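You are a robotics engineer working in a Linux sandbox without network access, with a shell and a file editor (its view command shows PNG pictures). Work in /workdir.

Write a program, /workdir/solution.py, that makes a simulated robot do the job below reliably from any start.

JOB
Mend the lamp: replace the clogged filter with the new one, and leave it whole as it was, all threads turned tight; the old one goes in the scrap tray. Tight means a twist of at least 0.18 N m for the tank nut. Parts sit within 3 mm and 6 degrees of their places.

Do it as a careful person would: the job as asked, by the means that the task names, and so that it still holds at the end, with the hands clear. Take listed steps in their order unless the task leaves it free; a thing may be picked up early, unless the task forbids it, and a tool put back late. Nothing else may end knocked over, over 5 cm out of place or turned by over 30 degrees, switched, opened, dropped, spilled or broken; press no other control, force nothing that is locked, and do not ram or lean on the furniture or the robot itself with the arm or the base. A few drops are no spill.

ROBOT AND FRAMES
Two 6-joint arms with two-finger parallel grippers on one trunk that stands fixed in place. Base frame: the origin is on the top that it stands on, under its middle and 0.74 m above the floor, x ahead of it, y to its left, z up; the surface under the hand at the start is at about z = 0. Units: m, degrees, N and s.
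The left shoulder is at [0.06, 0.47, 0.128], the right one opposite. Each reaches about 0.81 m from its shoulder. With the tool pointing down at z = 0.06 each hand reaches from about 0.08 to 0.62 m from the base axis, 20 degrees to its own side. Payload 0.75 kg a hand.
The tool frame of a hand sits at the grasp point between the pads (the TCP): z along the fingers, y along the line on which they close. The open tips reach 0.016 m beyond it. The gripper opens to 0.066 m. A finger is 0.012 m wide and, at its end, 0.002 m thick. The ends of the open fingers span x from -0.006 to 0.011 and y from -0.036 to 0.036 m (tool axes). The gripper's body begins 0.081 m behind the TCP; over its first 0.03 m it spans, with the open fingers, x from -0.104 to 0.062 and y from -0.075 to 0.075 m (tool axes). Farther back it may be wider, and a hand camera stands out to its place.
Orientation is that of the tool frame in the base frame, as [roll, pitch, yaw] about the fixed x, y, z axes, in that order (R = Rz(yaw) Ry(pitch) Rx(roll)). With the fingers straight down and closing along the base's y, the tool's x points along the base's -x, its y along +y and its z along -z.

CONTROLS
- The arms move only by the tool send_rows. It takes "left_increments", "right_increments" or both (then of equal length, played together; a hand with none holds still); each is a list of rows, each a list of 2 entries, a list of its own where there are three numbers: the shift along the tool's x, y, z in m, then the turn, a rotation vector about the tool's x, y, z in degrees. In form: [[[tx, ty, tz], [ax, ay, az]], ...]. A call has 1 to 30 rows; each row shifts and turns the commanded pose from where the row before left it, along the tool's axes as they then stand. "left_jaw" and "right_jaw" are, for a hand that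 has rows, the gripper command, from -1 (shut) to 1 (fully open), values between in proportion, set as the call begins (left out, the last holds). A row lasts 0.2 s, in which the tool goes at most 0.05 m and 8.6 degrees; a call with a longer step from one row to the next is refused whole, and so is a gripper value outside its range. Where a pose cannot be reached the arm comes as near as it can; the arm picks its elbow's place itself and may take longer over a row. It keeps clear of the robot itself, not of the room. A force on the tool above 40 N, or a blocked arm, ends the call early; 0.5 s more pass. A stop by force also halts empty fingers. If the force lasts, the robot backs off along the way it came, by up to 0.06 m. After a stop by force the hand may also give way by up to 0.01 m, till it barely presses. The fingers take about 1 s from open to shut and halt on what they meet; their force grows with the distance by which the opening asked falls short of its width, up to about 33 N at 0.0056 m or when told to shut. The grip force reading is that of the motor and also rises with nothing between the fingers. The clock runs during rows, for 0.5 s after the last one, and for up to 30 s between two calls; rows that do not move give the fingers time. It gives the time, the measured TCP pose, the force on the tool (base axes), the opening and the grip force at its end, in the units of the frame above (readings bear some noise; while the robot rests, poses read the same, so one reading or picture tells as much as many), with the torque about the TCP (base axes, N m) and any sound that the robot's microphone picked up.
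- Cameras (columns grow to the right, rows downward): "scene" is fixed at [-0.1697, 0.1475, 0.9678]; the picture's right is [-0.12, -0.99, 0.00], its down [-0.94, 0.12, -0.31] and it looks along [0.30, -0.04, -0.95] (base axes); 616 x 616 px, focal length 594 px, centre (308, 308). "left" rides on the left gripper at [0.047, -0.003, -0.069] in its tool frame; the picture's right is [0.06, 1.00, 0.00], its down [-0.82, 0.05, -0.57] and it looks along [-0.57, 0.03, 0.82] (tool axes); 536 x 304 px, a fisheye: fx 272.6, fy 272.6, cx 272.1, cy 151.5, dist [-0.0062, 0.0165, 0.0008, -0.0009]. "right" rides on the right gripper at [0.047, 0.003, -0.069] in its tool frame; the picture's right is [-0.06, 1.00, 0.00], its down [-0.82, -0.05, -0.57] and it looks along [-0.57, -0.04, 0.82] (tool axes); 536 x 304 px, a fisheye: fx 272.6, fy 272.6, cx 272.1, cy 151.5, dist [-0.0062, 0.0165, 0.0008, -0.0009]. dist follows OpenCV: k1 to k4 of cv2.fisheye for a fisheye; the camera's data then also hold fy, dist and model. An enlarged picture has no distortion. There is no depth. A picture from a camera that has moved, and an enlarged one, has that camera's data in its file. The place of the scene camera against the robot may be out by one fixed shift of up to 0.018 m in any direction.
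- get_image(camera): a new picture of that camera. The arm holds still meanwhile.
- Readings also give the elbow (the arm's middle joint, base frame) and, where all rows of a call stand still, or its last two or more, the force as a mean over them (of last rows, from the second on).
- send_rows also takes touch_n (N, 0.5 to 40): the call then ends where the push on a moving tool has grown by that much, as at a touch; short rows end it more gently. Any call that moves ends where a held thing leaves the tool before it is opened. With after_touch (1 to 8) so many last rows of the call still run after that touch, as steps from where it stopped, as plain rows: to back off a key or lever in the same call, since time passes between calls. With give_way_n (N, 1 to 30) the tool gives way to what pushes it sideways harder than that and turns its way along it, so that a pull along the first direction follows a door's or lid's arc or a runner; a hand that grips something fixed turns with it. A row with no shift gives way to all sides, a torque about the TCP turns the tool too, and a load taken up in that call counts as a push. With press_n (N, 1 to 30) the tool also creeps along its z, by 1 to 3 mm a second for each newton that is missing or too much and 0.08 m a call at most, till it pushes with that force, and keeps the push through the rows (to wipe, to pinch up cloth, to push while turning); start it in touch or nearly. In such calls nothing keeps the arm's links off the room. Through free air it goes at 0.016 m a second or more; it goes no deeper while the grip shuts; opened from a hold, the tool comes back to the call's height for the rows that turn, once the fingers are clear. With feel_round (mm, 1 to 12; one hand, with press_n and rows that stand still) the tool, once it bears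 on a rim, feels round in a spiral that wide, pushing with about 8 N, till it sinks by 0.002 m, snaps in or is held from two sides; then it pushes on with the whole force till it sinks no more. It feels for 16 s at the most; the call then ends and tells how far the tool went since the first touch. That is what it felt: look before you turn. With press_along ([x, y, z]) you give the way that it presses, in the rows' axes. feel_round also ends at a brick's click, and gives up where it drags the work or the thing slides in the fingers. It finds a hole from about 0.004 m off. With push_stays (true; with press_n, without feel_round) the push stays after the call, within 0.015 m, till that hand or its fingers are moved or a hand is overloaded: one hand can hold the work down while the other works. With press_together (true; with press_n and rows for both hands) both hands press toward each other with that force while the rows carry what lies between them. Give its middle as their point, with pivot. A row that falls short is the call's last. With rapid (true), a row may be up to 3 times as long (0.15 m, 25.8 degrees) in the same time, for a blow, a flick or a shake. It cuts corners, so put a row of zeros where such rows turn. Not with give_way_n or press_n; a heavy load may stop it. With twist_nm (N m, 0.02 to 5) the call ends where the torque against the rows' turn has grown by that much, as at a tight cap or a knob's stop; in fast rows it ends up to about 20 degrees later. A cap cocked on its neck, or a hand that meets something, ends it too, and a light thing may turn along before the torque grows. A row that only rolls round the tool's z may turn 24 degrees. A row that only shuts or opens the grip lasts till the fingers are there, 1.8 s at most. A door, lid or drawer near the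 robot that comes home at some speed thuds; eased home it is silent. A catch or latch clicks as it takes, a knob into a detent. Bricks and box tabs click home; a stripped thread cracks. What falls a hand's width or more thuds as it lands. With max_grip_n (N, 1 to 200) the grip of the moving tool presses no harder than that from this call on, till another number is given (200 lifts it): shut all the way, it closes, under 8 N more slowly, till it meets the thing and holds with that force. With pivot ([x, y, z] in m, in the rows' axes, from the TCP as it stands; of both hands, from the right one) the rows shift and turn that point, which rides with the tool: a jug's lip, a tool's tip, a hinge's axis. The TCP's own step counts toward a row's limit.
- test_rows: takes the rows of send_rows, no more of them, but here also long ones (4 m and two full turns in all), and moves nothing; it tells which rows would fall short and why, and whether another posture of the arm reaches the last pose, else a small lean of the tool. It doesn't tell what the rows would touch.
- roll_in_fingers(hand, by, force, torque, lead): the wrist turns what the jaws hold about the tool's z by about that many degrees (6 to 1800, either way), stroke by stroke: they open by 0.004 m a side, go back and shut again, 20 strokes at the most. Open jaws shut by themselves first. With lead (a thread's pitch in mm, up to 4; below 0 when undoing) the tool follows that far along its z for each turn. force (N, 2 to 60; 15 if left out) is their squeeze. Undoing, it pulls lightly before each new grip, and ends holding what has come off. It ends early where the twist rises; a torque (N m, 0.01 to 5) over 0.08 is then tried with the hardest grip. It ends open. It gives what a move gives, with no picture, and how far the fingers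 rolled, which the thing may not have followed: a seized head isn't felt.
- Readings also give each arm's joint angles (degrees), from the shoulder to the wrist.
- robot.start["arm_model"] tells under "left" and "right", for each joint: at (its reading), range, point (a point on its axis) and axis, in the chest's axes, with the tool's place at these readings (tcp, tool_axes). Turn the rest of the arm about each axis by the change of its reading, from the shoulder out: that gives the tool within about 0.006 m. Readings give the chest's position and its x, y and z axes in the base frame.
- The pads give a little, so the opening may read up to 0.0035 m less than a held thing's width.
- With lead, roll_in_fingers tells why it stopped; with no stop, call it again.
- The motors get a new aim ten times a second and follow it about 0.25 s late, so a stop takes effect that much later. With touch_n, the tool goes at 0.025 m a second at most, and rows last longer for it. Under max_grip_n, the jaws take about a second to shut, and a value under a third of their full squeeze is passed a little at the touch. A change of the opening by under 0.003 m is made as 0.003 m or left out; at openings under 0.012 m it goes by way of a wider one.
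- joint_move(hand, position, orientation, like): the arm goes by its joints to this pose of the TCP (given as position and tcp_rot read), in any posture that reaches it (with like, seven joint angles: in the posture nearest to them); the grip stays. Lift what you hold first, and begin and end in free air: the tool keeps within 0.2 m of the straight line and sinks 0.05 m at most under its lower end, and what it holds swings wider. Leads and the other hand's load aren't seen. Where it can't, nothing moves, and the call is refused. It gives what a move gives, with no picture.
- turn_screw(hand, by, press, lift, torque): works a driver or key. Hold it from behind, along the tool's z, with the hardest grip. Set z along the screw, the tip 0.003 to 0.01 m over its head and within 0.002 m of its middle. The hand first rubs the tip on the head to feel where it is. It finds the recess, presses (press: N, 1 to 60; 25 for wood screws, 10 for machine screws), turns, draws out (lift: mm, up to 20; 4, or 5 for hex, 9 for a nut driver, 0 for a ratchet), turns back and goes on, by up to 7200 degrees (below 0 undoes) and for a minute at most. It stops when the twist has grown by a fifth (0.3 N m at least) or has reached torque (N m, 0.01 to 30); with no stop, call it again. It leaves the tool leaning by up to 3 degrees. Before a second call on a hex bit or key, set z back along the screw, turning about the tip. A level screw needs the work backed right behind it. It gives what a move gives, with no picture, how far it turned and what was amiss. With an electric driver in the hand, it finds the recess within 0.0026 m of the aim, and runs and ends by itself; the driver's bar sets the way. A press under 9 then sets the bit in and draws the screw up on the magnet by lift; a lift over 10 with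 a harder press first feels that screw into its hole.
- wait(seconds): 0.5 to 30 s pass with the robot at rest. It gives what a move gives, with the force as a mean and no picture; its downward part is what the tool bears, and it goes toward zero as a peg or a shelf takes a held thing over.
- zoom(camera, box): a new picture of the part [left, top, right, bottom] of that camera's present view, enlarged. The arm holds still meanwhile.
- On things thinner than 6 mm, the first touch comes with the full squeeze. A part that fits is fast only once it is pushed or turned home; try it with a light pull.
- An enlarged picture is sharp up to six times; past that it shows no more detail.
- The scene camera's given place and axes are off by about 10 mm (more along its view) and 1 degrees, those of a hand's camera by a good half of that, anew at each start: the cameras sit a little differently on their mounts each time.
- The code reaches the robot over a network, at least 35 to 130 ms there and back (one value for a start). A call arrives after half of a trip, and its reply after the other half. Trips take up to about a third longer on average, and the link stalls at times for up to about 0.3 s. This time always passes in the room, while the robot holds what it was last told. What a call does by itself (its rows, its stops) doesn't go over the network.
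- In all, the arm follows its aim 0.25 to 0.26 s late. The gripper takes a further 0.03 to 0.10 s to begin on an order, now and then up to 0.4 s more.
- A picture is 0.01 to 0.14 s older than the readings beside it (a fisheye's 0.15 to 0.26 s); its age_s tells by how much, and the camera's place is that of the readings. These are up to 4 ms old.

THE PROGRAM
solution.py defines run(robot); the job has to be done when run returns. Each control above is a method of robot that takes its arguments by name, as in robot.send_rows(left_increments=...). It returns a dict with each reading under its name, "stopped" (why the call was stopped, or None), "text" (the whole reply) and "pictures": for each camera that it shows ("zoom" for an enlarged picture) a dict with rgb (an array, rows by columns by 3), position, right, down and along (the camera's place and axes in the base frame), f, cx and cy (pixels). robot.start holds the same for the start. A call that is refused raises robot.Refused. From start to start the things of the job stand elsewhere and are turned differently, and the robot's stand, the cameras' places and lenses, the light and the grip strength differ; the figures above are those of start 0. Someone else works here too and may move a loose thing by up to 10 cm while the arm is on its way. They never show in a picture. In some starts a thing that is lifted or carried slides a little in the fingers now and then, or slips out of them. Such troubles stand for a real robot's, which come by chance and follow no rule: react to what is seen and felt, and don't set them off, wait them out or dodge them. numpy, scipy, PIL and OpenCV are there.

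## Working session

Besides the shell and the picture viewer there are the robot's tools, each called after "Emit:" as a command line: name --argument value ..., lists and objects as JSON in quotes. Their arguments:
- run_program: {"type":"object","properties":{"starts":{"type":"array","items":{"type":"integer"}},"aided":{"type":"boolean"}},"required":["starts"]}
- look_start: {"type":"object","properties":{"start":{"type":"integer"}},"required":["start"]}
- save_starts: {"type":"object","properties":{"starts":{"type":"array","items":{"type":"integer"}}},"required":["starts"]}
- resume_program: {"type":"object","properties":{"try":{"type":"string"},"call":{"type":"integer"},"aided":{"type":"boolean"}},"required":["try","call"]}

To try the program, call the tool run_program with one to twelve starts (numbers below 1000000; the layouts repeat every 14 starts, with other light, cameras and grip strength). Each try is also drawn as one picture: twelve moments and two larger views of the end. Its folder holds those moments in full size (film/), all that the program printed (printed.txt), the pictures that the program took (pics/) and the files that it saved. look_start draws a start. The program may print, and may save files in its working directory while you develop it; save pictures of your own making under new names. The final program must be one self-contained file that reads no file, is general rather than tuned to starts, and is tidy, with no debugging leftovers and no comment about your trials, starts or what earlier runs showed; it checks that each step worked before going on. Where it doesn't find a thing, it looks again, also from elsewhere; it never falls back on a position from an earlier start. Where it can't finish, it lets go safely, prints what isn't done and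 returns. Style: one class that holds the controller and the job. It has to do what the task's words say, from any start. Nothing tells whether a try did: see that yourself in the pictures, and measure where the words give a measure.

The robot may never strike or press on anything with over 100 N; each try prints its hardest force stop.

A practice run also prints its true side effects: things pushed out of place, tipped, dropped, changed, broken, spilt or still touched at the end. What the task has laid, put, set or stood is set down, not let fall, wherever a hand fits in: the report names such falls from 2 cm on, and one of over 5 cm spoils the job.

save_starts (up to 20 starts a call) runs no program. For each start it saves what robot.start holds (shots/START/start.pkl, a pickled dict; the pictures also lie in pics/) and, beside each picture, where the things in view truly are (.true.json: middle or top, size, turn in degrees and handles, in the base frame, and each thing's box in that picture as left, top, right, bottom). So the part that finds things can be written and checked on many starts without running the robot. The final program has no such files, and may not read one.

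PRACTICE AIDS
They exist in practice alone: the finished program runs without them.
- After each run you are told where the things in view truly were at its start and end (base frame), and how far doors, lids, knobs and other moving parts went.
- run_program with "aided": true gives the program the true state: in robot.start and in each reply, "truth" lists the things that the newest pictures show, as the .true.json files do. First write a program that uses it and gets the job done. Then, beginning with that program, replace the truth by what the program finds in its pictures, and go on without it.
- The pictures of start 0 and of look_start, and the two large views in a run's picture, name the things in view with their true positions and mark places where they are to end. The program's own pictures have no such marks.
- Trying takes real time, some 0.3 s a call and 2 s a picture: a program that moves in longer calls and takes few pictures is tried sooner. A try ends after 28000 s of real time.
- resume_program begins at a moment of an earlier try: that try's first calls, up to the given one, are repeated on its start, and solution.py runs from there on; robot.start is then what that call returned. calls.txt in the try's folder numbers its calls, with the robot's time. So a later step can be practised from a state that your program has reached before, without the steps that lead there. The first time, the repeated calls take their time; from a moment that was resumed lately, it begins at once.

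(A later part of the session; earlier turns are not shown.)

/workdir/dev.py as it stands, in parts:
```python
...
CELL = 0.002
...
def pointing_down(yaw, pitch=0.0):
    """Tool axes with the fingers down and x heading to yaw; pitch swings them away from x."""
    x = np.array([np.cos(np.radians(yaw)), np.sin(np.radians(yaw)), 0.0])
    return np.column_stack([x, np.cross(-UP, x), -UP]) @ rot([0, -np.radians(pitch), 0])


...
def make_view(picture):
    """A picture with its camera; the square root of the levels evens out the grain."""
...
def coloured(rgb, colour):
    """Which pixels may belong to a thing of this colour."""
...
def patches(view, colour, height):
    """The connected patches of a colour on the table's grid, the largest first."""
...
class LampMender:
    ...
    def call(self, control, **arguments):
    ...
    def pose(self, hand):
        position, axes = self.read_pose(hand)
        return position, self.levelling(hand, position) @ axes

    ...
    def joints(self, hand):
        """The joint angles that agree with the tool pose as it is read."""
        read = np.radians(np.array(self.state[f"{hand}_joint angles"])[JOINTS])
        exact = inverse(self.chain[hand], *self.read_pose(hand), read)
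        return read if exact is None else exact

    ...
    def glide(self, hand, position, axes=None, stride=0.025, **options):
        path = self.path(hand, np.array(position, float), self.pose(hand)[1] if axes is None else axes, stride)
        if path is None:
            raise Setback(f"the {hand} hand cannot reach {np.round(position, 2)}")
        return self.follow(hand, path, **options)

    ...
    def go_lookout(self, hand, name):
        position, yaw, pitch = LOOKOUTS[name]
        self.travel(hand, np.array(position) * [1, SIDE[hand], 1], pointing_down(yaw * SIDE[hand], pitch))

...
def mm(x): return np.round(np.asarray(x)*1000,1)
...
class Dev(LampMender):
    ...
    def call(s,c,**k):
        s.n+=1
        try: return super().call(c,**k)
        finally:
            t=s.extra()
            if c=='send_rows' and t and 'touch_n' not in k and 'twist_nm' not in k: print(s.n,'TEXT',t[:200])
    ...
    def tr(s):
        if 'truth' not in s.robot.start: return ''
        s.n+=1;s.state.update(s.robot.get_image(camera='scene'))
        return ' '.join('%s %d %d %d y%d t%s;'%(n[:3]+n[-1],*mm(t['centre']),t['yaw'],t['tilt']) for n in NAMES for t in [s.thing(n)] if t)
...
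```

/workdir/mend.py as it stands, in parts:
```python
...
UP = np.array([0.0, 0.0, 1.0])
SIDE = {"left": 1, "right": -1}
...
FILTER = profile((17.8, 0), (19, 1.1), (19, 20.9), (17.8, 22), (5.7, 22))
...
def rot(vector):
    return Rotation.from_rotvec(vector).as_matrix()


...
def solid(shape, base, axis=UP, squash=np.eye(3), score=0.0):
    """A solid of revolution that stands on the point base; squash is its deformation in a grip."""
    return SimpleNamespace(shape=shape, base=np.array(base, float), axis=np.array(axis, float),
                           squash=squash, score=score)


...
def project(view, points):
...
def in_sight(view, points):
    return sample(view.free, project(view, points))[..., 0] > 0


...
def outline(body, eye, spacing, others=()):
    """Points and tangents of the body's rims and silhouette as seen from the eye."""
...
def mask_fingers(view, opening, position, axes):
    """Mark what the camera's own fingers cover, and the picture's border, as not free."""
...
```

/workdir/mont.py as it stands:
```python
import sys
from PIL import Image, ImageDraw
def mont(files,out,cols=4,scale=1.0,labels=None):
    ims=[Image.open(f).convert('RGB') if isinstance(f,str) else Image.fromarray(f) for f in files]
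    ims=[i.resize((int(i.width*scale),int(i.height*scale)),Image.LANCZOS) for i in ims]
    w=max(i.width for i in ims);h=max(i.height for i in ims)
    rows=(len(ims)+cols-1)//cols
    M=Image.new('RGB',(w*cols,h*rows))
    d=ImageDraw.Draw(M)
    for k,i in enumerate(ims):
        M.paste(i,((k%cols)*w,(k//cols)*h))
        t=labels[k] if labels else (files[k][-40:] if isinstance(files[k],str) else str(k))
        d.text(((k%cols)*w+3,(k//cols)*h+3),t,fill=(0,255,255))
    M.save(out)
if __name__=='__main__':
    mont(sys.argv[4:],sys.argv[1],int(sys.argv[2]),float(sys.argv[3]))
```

```bash
cd /workdir && awk '/DONE take the cup/{f=1} /DONE lay the/{f=0} f' runs/041_start128/log.txt | grep -vE " M | w |miss|track" | cut -c1-170 | tail -22; grep -n "def find_tray" -A18 src/f_hold.py; echo == 137; grep -n -B6 -A3 "Setback" runs/041_start137/log.txt | cut -c1-170
```

```text
446 DONE take the cup off 
464 n116 recognise l | 0.67 [177.7  23.8  -3.3] t[-0.1  0.1] lamp 0.64
468 n117 recognise r | 0.56 [174.6  19.    0.8] t[ 4.6 -0.2] lamp 0.8
493 n125 hold l | 0.65 [177.5  26.1  44.6] t[0.2 0.1] [-0.1  0.2 -0.4]
497 n127 hold l | 0.65 [178.   26.6  64.1] t[-0.2 -0.2] [ 0.1  0.2 -0.2]
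501 n129 hold l | 0.65 [177.   25.6  83.8] t[-0.1  0.1] [-0.  -0.   0.1]
505 n131 hold l | 0.67 [176.8  25.6 102.4] t[0.1 0.1] [-0.   0.   0.1]
509 n133 hold l | 0.67 [177.   25.6 121.1] t[-0.  -0.2] [ 0.  0. -0.]
513 n135 hold l | 0.70 [176.5  26.1 138.3] t[ 0.  -0.2] [ 0. -0.  0.]
515 n137 hold l | 0.67 [176.5  26.  138.4] t[ 0.  -0.1] [-0. -0.  0.]
535 n138 hold l | 0.71 [  5.5 261.4  25.4] t[-0.1  0.2] [-0.  -0.4 -0.8]
540 n139 recognise l | 0.78 [  5.2 262.1   7.9] t[ 0.1 -0.2] old filter 0.99
144:    def find_tray(self, hand):
145-        """Measure the scrap tray from beside it, where a load does not hide it."""
146-        if hand == "right":
147-            self.withdraw("left")
148-        for lookout in ("ahead", *LOOKOUTS):
149-            if not self.tray:
150-                self.go_lookout(hand, lookout)
151-                self.tray = tray_in(self.snap(hand), self.stand[hand][2])
152-            if self.tray:
153-                self.travel(hand, self.tray.middle + (-0.025, 0.09 * SIDE[hand], 0.22), pointing_down(180))
154-                self.tray = tray_in(self.snap(hand), self.stand[hand][2])
155-                if self.tray:
156-                    return self.tray
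157-        raise Setback("the scrap tray is not to be seen")
158-
159-    # ---- on the rod
160-
161-    def post(self, watcher, bearing):
162-        """The pose from which a hand watches the rod; bearing turns it from the side to the front."""
== 137
462-850 n283 track r | 0.46 [117.8 -65.   -2.1] t[ 0.1 -0.4] | 0.66 [117.9 -65.4 122.2] t[ 0.  -0.4]
463-   miss [0.3 0.7 0.4] 0.36
464-853 stroke r p [116.9 -65.7 142.8] F [-0.2  2.2  8.5] Tz 0.01 w 26.3 g 33 124.28 0.01 
465-858 n284 track r | 0.41 [119.  -63.1  -2.4] t[-0.4 -1.3] | 0.64 [118.3 -65.1 121.5] t[-0.3 -1.2]
466-   miss [-0.1  1.7  0.1] 1.16
467-861 n285 track r | 0.43 [118.2 -64.3  -1.4] t[-0.3 -1.6] | 0.21 [117.4 -67.4 122.9] t[-0.3 -1.5]
468:Setback: the nut is not where it was.
469-861 RECOVER  [('left', array([ 90.7, 110.2, 138.4])), ('right', array([118.5, -65.6, 143.1]))]
470-870 n286 recognise r | 0.39 [118.6 -66.2  -2. ] t[-0.1 -0.3] lamp 0.97
471-873 n287 recognise r | 0.39 [118.1 -66.2  -1.9] t[ 0.  -0.3] lamp 0.97
--
475-   miss [-0.6 -0.8 -1.8] 0.5
476-883 n290 track r | 0.48 [118.5 -65.5  -2.2] t[-0.  -0.3] | 0.64 [118.3 -65.6 121.8] t[-0.1 -0.3]
477-   miss [ 0.7 -0.7  2.7] 0.2
478-886 n291 track r | 0.38 [119.4 -63.5  -2.6] t[-0.5 -1.3] | 0.63 [118.4 -65.3 121.5] t[-0.4 -1.1]
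479-   miss [0.3 1.8 3. ] 2.03
480-889 n292 track r | 0.44 [118.4 -64.2  -1.5] t[-0.3 -1.6] | 0.19 [117.7 -67.4 122.8] t[-0.3 -1.6]
481:Setback: the nut is not where it was.
482-889 RECOVER  [('left', array([119.2, 239. , 239. ])), ('right', array([118.5, -65.4, 144.2]))]
483-896 n293 recognise r | 0.38 [118.9 -66.6  -1.9] t[-0.3  0.1] lamp 0.97
484-899 n294 recognise r | 0.39 [118.  -66.5  -2. ] t[ 0.1 -0. ] lamp 0.97
--
489-909 n297 track r | 0.47 [118.4 -65.5  -2.1] t[-0.  -0.3] | 0.66 [118.2 -65.6 121.7] t[-0.1 -0.3]
490-   miss [ 0.7  0.  -1.1] 0.23
491-912 stroke r p [118.2 -65.9 143.3] F [ 2.1  9.5 15.6] Tz 0.04 w 26.3 g 33 123.86 0.06 
492-917 n298 track r | 0.43 [118.9 -63.4  -1.4] t[-0.4 -1.3] | 0.63 [118.2 -65.3 121.3] t[-0.4 -1.2]
493-   miss [1.2 0.  2.2] 1.31
494-920 n299 track r | 0.44 [118.3 -64.   -1.4] t[-0.4 -1.6] | 0.23 [117.3 -67.3 121.3] t[-0.4 -1.6]
495:Setback: the nut is not where it was.
496-920 RECOVER  [('left', array([119.2, 238.9, 239. ])), ('right', array([119.2, -66.1, 142.9]))]
497-927 n300 recognise r | 0.40 [117.7 -66.9  -1.7] t[0.4 0.2] lamp 0.97
498-930 n301 recognise r | 0.39 [117.4 -66.5  -2.1] t[0.4 0.1] lamp 0.97
```

```bash
cd /workdir && ls runs/041_start128/pics | awk -F_ '{print}' | sed -n 1,3p; ls runs/041_start128/pics | grep -v zoom | grep png | tr '\n' ' '; python3 mont.py m1.png 3 0.6 runs/041_start137/n28[345]_track.jpg runs/041_start119/n17[035]_*.jpg
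```

```text
000_left.json
000_left.png
000_right.json
000_left.png 000_right.png 000_scene.png 031_left.png 036_right.png 050_right.png 060_left.png 068_right.png 369_right.png 436_right.png 496_left.png 499_left.png 502_left.png 505_left.png 568_left.png 571_left.png 574_left.png 577_left.png 580_left.png 593_left.png 
```

View /workdir/m1.png

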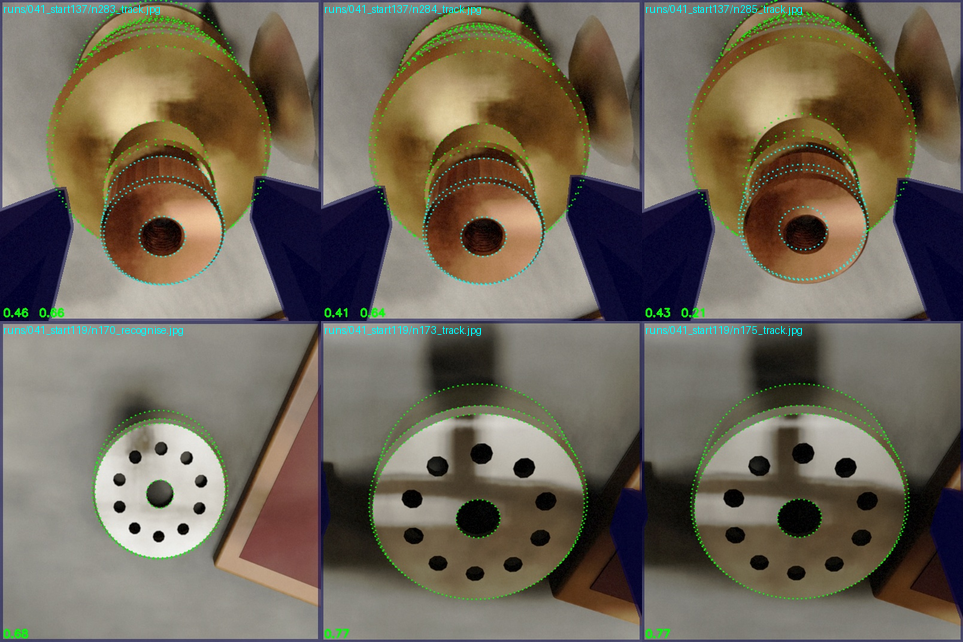

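View /workdir/runs/041_start119/film.png

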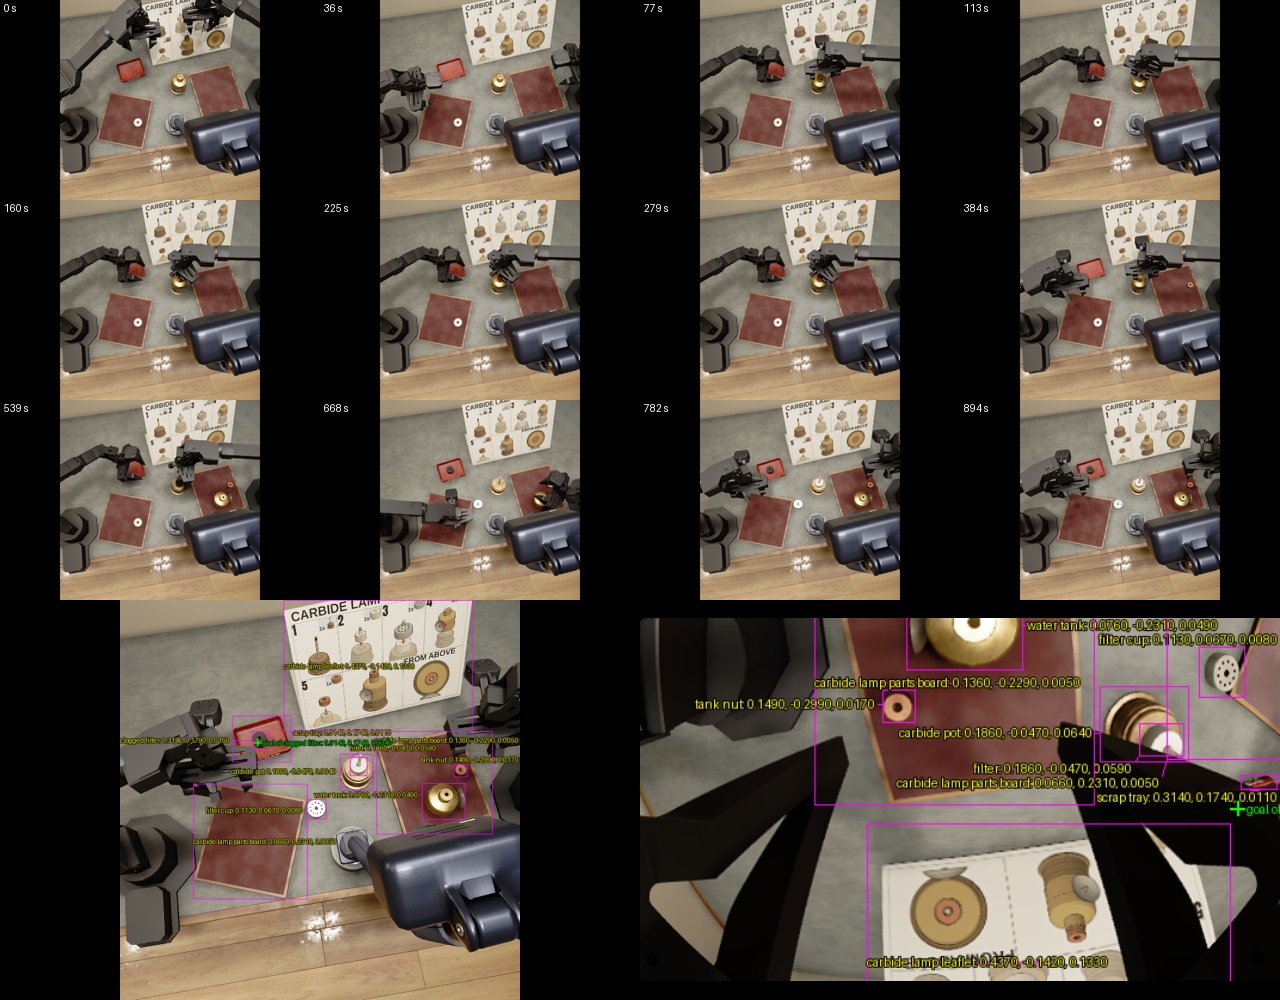

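```bash
cd /workdir && ls runs/041_start119/pics | grep -v zoom | grep png | tr '\n' ' '; grep DONE runs/041_start119/log.txt; python3 mont.py m1.png 3 0.8 runs/041_start128/pics/{496,499,502,505,568,571,574,577,580}_left.png
```

```text
000_left.png 000_right.png 000_scene.png 032_left.png 037_right.png 052_left.png 060_right.png 341_right.png 417_right.png 420_right.png 423_right.png 428_left.png 501_left.png 504_left.png 560_left.png 574_left.png 39 DONE find the lamp 
47 DONE find the new filter 
298 DONE take the nut off 
370 DONE take the tank off 
452 DONE take the cup off 
525 DONE lay the clogged filter in the scrap tray 
601 DONE put the new filter on 
```

View /workdir/m1.png

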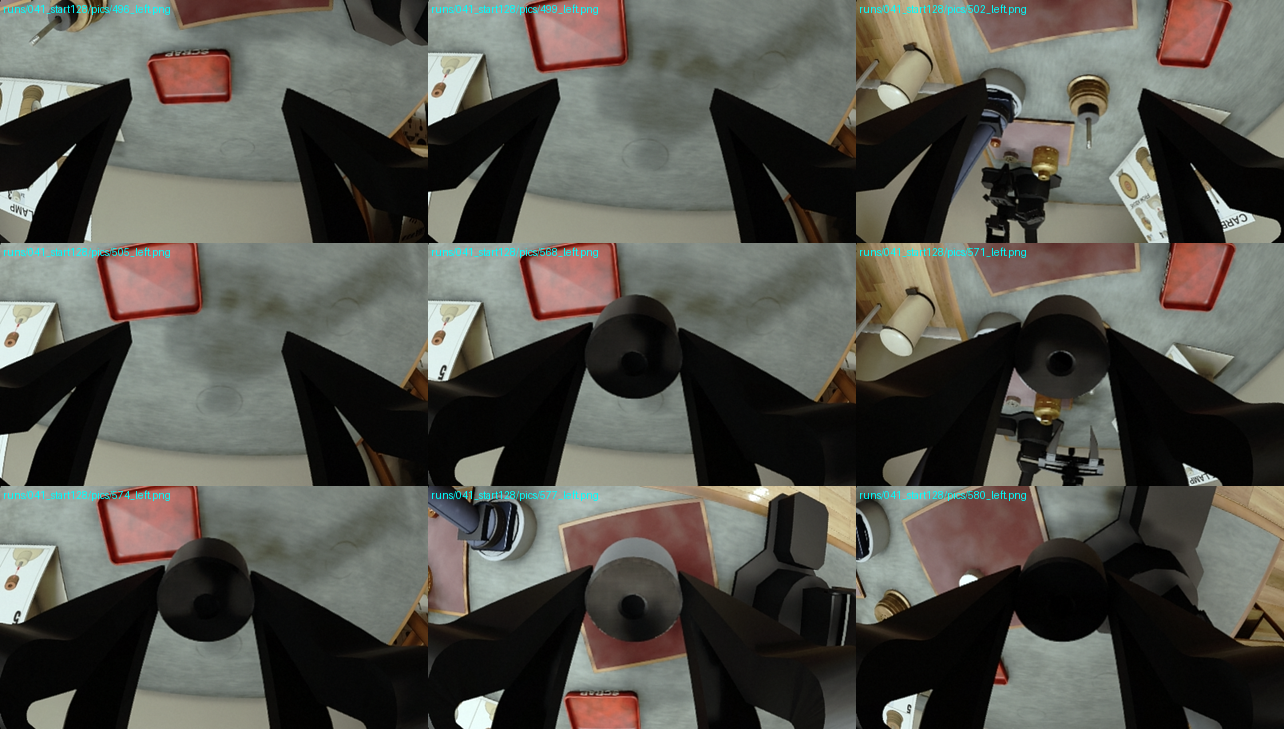

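```bash
cd /workdir && python3 mont.py m1.png 3 0.8 runs/041_start119/pics/{060,341,417,420,423}_right.png runs/041_start119/pics/428_left.png; cat runs/041_start119/pics/417_right.json | head -c 700; grep -E "touch|recognise" runs/041_start119/log.txt | sed -n 1,24p | cut -c1-130
```

```text
{"position": [0.0341, -0.2152, 0.3209], "right": [0.0559, 0.9982, -0.0226], "down": [0.9773, -0.0501, 0.2059], "along": [0.2044, -0.0337, -0.9783], "f": 272.6, "cx": 272.1, "cy": 151.5, "fy": 272.6, "dist": [-0.0062, 0.0165, 0.0008, -0.0009], "model": "fisheye", "age_s": 0.22}28 n1 recognise l | 0.61 [193.5 -42.7   0.8] t[1.6 0.6] lamp 0.96
32 n2 recognise r | 0.60 [198.  -45.3   3.2] t[-1.7 -0.6] lamp 0.96
35 n3 recognise l | 0.52 [191.8 -41.6   5. ] t[-0.6 -0.8] lamp 0.97
39 n4 recognise r | 0.47 [189.2 -46.2   0.8] t[0.1 0.5] lamp 0.97
44 n5 recognise l | 0.70 [ 40.3 178.2  14. ] t[-0.1 -0.4] new filter 0.86
47 n6 recognise l | 0.72 [ 39.3 176.8  13.6] t[0.  0.2] new filter 0.66
54 n7 recognise r | 0.46 [189.7 -44.5   0.8] t[-0.1 -0. ] lamp 0.97
61 n9 recognise l | 0.59 [190.8 -49.9   6.4] t[1.3 1. ] lamp 0.98
294 touch r p [ 150.6 -296.8   30.8] F [ 0.1 -3.8 -2.2] Tz 0.04 w 26.4 g 33 -0.85 stopped in row 10 
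298 n61 recognise r | 0.68 [ 150.9 -297.4   10. ] t[ 0.2 -0. ] nut 1.0
307 n62 recognise r | 0.49 [188.3 -44.7   1.2] t[0. 0.] lamp 0.98
314 n64 recognise l | 0.62 [188.9 -49.3   6.4] t[1.5 1. ] lamp 1.0
366 touch r p [  79.3 -222.    88.7] F [ 0.8 -3.5  0.4] Tz 0.00 w 29.6 g 33 -0.46 stopped in row 9 (
370 n82 recognise r | 0.64 [  78.  -222.2   11. ] t[ 0.4 -0.1] tank 0.98
384 n83 recognise l | 0.65 [195.6 -43.5   2.9] t[0.6 0.6] lamp 0.72
388 n85 recognise r | 0.61 [188.6 -44.6   0.2] t[-0.1 -0.1] lamp 0.78
392 n86 recognise l | 0.68 [188.5 -50.    5.6] t[1.3 0.4] lamp 0.81
446 touch r p [115.1  73.4  26.5] F [-1.2 -4.2 -0.9] Tz -0.02 w 44.4 g 10 6.05 stopped in row 9 (
447 touch r p [115.4  72.6  27.7] F [-0.4 -1.8  0.7] Tz -0.05 w 44.4 g 10 7.25 stopped in row 2 (
448 touch r p [115.9  71.8  27.8] F [0.4 1.5 3.6] Tz -0.05 w 44.4 g 10 7.35 
452 n114 recognise r | 0.69 [112.9  69.8   0.2] t[-0.1  0. ] cup 0.84
463 n115 recognise l | 0.62 [188.7 -43.8   4.1] t[-0.1  0. ] lamp 0.88
467 n116 recognise r | 0.62 [183.4 -48.4  -5.4] t[0.4 0.8] lamp 0.82
517 touch l p [316.9 180.3  25.5] F [-4.3  4.8 -1.2] Tz 0.00 w 36.0 g 4 -5.99 stopped in row 13 
```

View /workdir/m1.png

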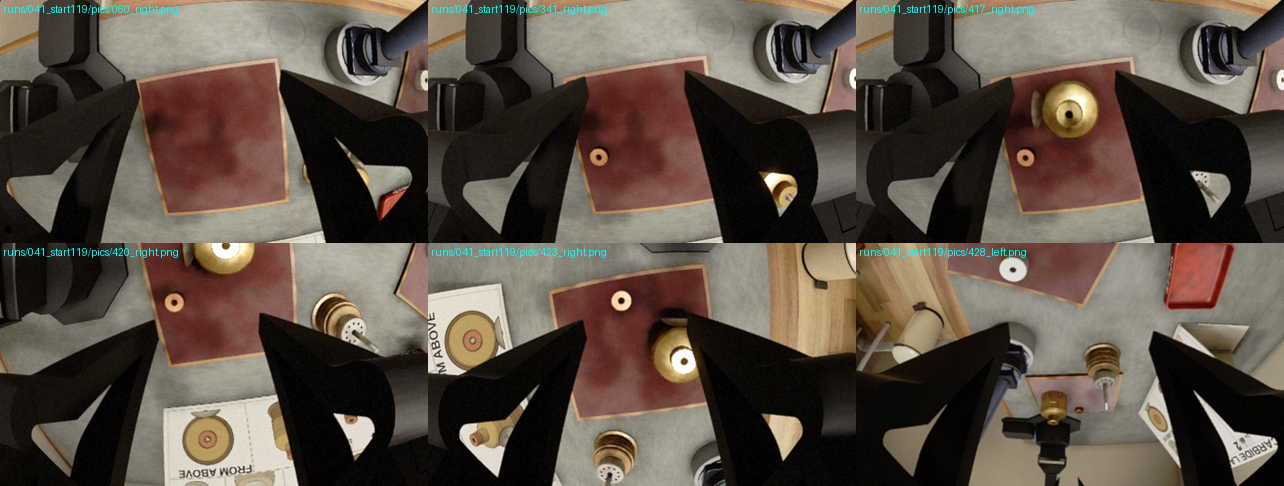

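```bash
cd /workdir && cat > t11.py <<'E'
import sys,json,pickle,glob
from dev import *
from PIL import Image
def load(run,pic,snap):
    b=Dev.__new__(Dev);b.__dict__.update(pickle.load(open(glob.glob(f'runs/{run}/snap_{snap}_*')[0],'rb')))
    j=json.load(open(f'runs/{run}/pics/{pic}.json'));j['rgb']=np.array(Image.open(f'runs/{run}/pics/{pic}.png').convert('RGB'))
    j0=json.load(open(f'runs/{run}/pics/000_{pic[4:]}.json'))
    return b,make_view(j)
if __name__=='__main__':
    ims=[]
    for pic in('417_right','420_right','423_right'):
        b,v=load('041_start119',pic,370)
        P=patches(v,'red',0.01);print([round(p.sum()*CELL**2,4) for p in P])
        m=coloured(cv2.GaussianBlur(v.rgb,(0,0),1),'red');im=v.rgb.copy();im[m]=(0,255,0);ims.append(im)
    cv2.imwrite('m1.png',np.hstack(ims)[::,::,::-1])
    b,v=load('041_start119','417_right',370)
    for p in((250,220),(300,220),(340,220),(340,180)):print(v.rgb[p[1]-2:p[1]+3,p[0]-2:p[0]+3].mean((0,1)))
E
python3 t11.py
```

```text
[np.float64(0.0335)]
[np.float64(0.0282)]
[np.float64(0.032)]
[92.  43.1 38.2]
[112.9  67.9  58.6]
[131.   90.4  83.5]
[130.2  91.9  85. ]
```

View /workdir/m1.png

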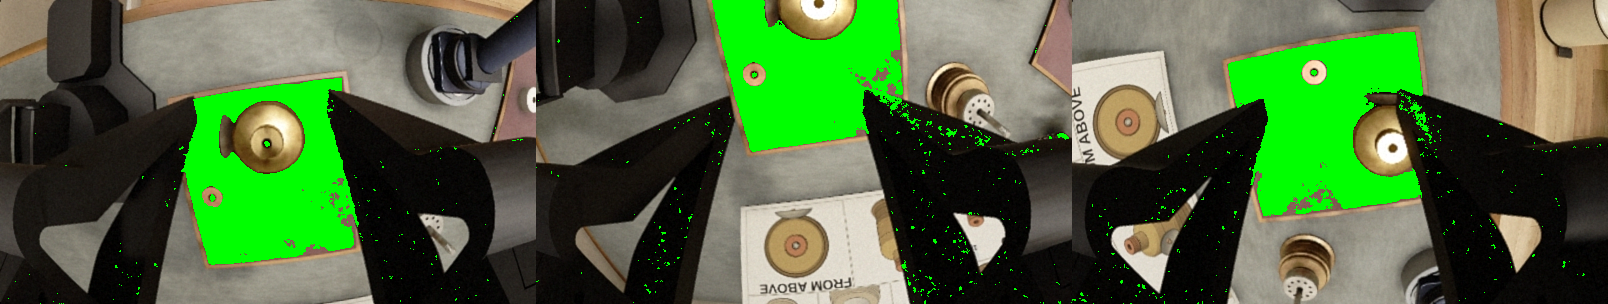

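```bash
cd /workdir && cat > t_main.py <<'E'
STRIDE=0.012
def run(robot):
    b=Dev.__new__(Dev);b.__dict__.update(pickle.load(open('/workdir/runs/041_start138/snap_296_recover.pkl','rb')))
    b.robot=robot;b.state=dict(robot.start);b.command['right']=b.joints('right')
    p,R=b.pose('right');spot=b.spots['right','nut']
    print(b.glide('right',np.r_[spot[:2],p[2]],pointing_down(180),STRIDE),mm(b.pose('right')[0]))
    b.call('wait',seconds=5);b.go_lookout('right','ahead');print(b.tr())
E
cat dev.py t_main.py > solution.py; ls runs/041_start138/*.pkl | head -4
```

```text
runs/041_start138/snap_296_recover.pkl
runs/041_start138/snap_39_the_lamp.pkl
runs/041_start138/snap_450_recover.pkl
runs/041_start138/snap_47_w_filter.pkl
```

Emit:
resume_program --try "041_start138" --call 295 --aided true

```text
start 138: the program ran to its end; ended at 394 s after 4 calls; force stops 0; side effects: none; picture: runs/042_start138/film.png
truly, at the start (base frame, m): carbide pot middle [0.189, -0.022, 0.064], turned -71.0 degrees; filter middle [0.115, 0.136, 0.021], turned 35.0 degrees; water tank middle [0.184, -0.024, 0.079], turned -71.0 degrees; tank nut middle [0.189, -0.022, 0.125], turned -71.0 degrees; scrap tray top [0.296, 0.231, 0.004], turned -102.0 degrees; carbide lamp leaflet middle [0.431, -0.157, 0.133], turned -96.0 degrees; scrap tray middle [0.296, 0.231, 0.011], turned -102.0 degrees; carbide lamp parts board middle [0.072, 0.208, 0.005], turned -83.0 degrees; carbide lamp parts board middle [0.13, -0.249, 0.005], turned -85.0 degrees
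truly, at the end (base frame, m): carbide pot middle [0.186, -0.024, 0.064], turned -67.0 degrees; filter middle [0.115, 0.136, 0.021], turned 35.0 degrees; water tank middle [0.181, -0.027, 0.079], turned -68.0 degrees; tank nut middle [0.315, -0.009, 0.007], turned 106.0 degrees; scrap tray top [0.296, 0.231, 0.004], turned -102.0 degrees; carbide lamp parts board middle [0.072, 0.208, 0.005], turned -83.0 degrees; scrap tray middle [0.296, 0.231, 0.011], turned -102.0 degrees; carbide lamp parts board middle [0.13, -0.249, 0.005], turned -85.0 degrees; carbide lamp leaflet middle [0.432, -0.157, 0.133], turned -96.0 degrees
297 TEXT heard: thud; stopped in row 5 (right hand): the held thing left the tool; the commanded pose is now the measured one
stopped in row 5 (right hand): the held thing left the tool; the commanded pose is now the measured one [168.4 -56.1 179. ]
cart 186 -24 64 y-67 t0; watk 181 -27 79 y-68 t0; tant 315 -9 7 y106 t0; filr 115 136 21 y35 t0;
```

```bash
cd /workdir && cat > t12.py <<'E'
from t11 import *
b,_=load('041_start128','496_left',446)
rng=np.random.default_rng(0)
for hand in SIDE:
  res=[]
  lens=copy.copy(b.lens[hand]);eye,turn=b.mount[hand]
  for pitch in(0,-15):
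   for z in(.22,.26):
    R=pointing_down(180,pitch);p=np.array([0,0,z])
    lens.eye,lens.axes=p+R@eye,turn@R.T;lens.free=np.ones((304,536),np.uint8)
    body=solid(FILTER,p+R@[0.002,0,.023],-R[:,2])
    cv2.fillConvexPoly(lens.free,cv2.convexHull(project(lens,outline(body,lens.eye,.003)[0]).astype(np.int32)),0)
    mask_fingers(lens,.036,p,R)
    for dx in np.arange(-.12,.08,.02):
     for dy in np.arange(0,.24,.03):
      ok=0
      for k in range(60):
        a=rot(UP*np.radians(90+rng.uniform(-30,30)));c=np.array([-dx,-dy*SIDE[hand],.02])+np.r_[rng.normal(0,.015,2),0]
        pts=c+np.array([(x*.07,y*.055,0) for x in(-1,-.5,0,.5,1) for y in(-1,0,1)])@a.T
        ok+=in_sight(lens,pts).all()
      res.append((ok,pitch,z,round(dx,2),round(dy,2)))
  print(hand,[tuple(map(float,r)) for r in sorted(res,key=lambda r:-r[0]+r[4]*50)[:14]])
E
python3 t12.py; grep -n "def snap" -A16 src/d_ctl.py; sed -n '/---- on the table/,/def find_tray/p' src/f_hold.py | grep -n note; grep -n note src/e_job.py
```

```text
left [(31.0, 0.0, 0.26, -0.04, 0.21), (28.0, 0.0, 0.26, -0.06, 0.21), (24.0, -15.0, 0.26, 0.02, 0.21), (22.0, 0.0, 0.22, -0.04, 0.21), (20.0, 0.0, 0.26, -0.06, 0.18), (21.0, -15.0, 0.26, 0.0, 0.21), (14.0, -15.0, 0.26, 0.02, 0.18), (15.0, 0.0, 0.22, -0.06, 0.21), (15.0, -15.0, 0.22, 0.0, 0.21), (13.0, 0.0, 0.26, -0.04, 0.18), (14.0, 0.0, 0.26, -0.08, 0.21), (14.0, -15.0, 0.22, 0.02, 0.21), (10.0, 0.0, 0.22, -0.04, 0.18), (11.0, 0.0, 0.22, -0.02, 0.21)]
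right [(46.0, 0.0, 0.26, -0.06, 0.21), (37.0, 0.0, 0.22, -0.04, 0.21), (37.0, -15.0, 0.26, 0.0, 0.21), (36.0, 0.0, 0.26, -0.04, 0.21), (35.0, -15.0, 0.26, 0.02, 0.21), (31.0, 0.0, 0.22, -0.06, 0.21), (30.0, -15.0, 0.22, 0.0, 0.21), (27.0, 0.0, 0.26, -0.06, 0.18), (27.0, 0.0, 0.26, -0.04, 0.18), (27.0, 0.0, 0.26, -0.08, 0.21), (24.0, -15.0, 0.26, 0.0, 0.18), (23.0, -15.0, 0.22, 0.02, 0.18), (23.0, -15.0, 0.22, 0.02, 0.21), (20.0, 0.0, 0.22, -0.04, 0.18)]
262:    def snap(self, camera, box=None):
263-        """A picture, or the enlarged box, taken once the arms are at rest."""
264-        if not self.settled:
265-            self.call("wait", seconds=0.5)
266-            self.settled = True
267-        if box is None:
268-            view = make_view(self.call("get_image", camera=camera)["pictures"][camera])
269-        else:
270-            view = make_view(self.call("zoom", camera=camera, box=box)["pictures"]["zoom"])
271-        if camera in SIDE:
272-            self.put_on_hand(view, camera)
273-            mask_fingers(view, self.opening(camera), *self.pose(camera))
274-        return view
275-
276-    def put_on_hand(self, view, hand):
277-        (position, axes), (eye, turn) = self.pose(hand), self.mount[hand]
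278-        view.eye, view.axes = position + axes @ eye, turn @ axes.T
67:                self.note("shared", seer, view, [solid(PARTS[name].shape, spot)] if spot is not None else [])
77:            self.note("touch", hand, None, [], (self.pose(hand)[0][2] - position[2]) * 1000)
29:        self.note("recognise", hand, view, [body], name, colour_share(view, body, self.colour(name)))
178:            self.note("track", hand, view, [body])
186:        self.note("track", hand, view, [lamp, body])
216:            self.note("miss", hand, None, [], (goal[0] - self.pose(hand)[0]) * 1000, self.miss(hand, *goal)[2])
```

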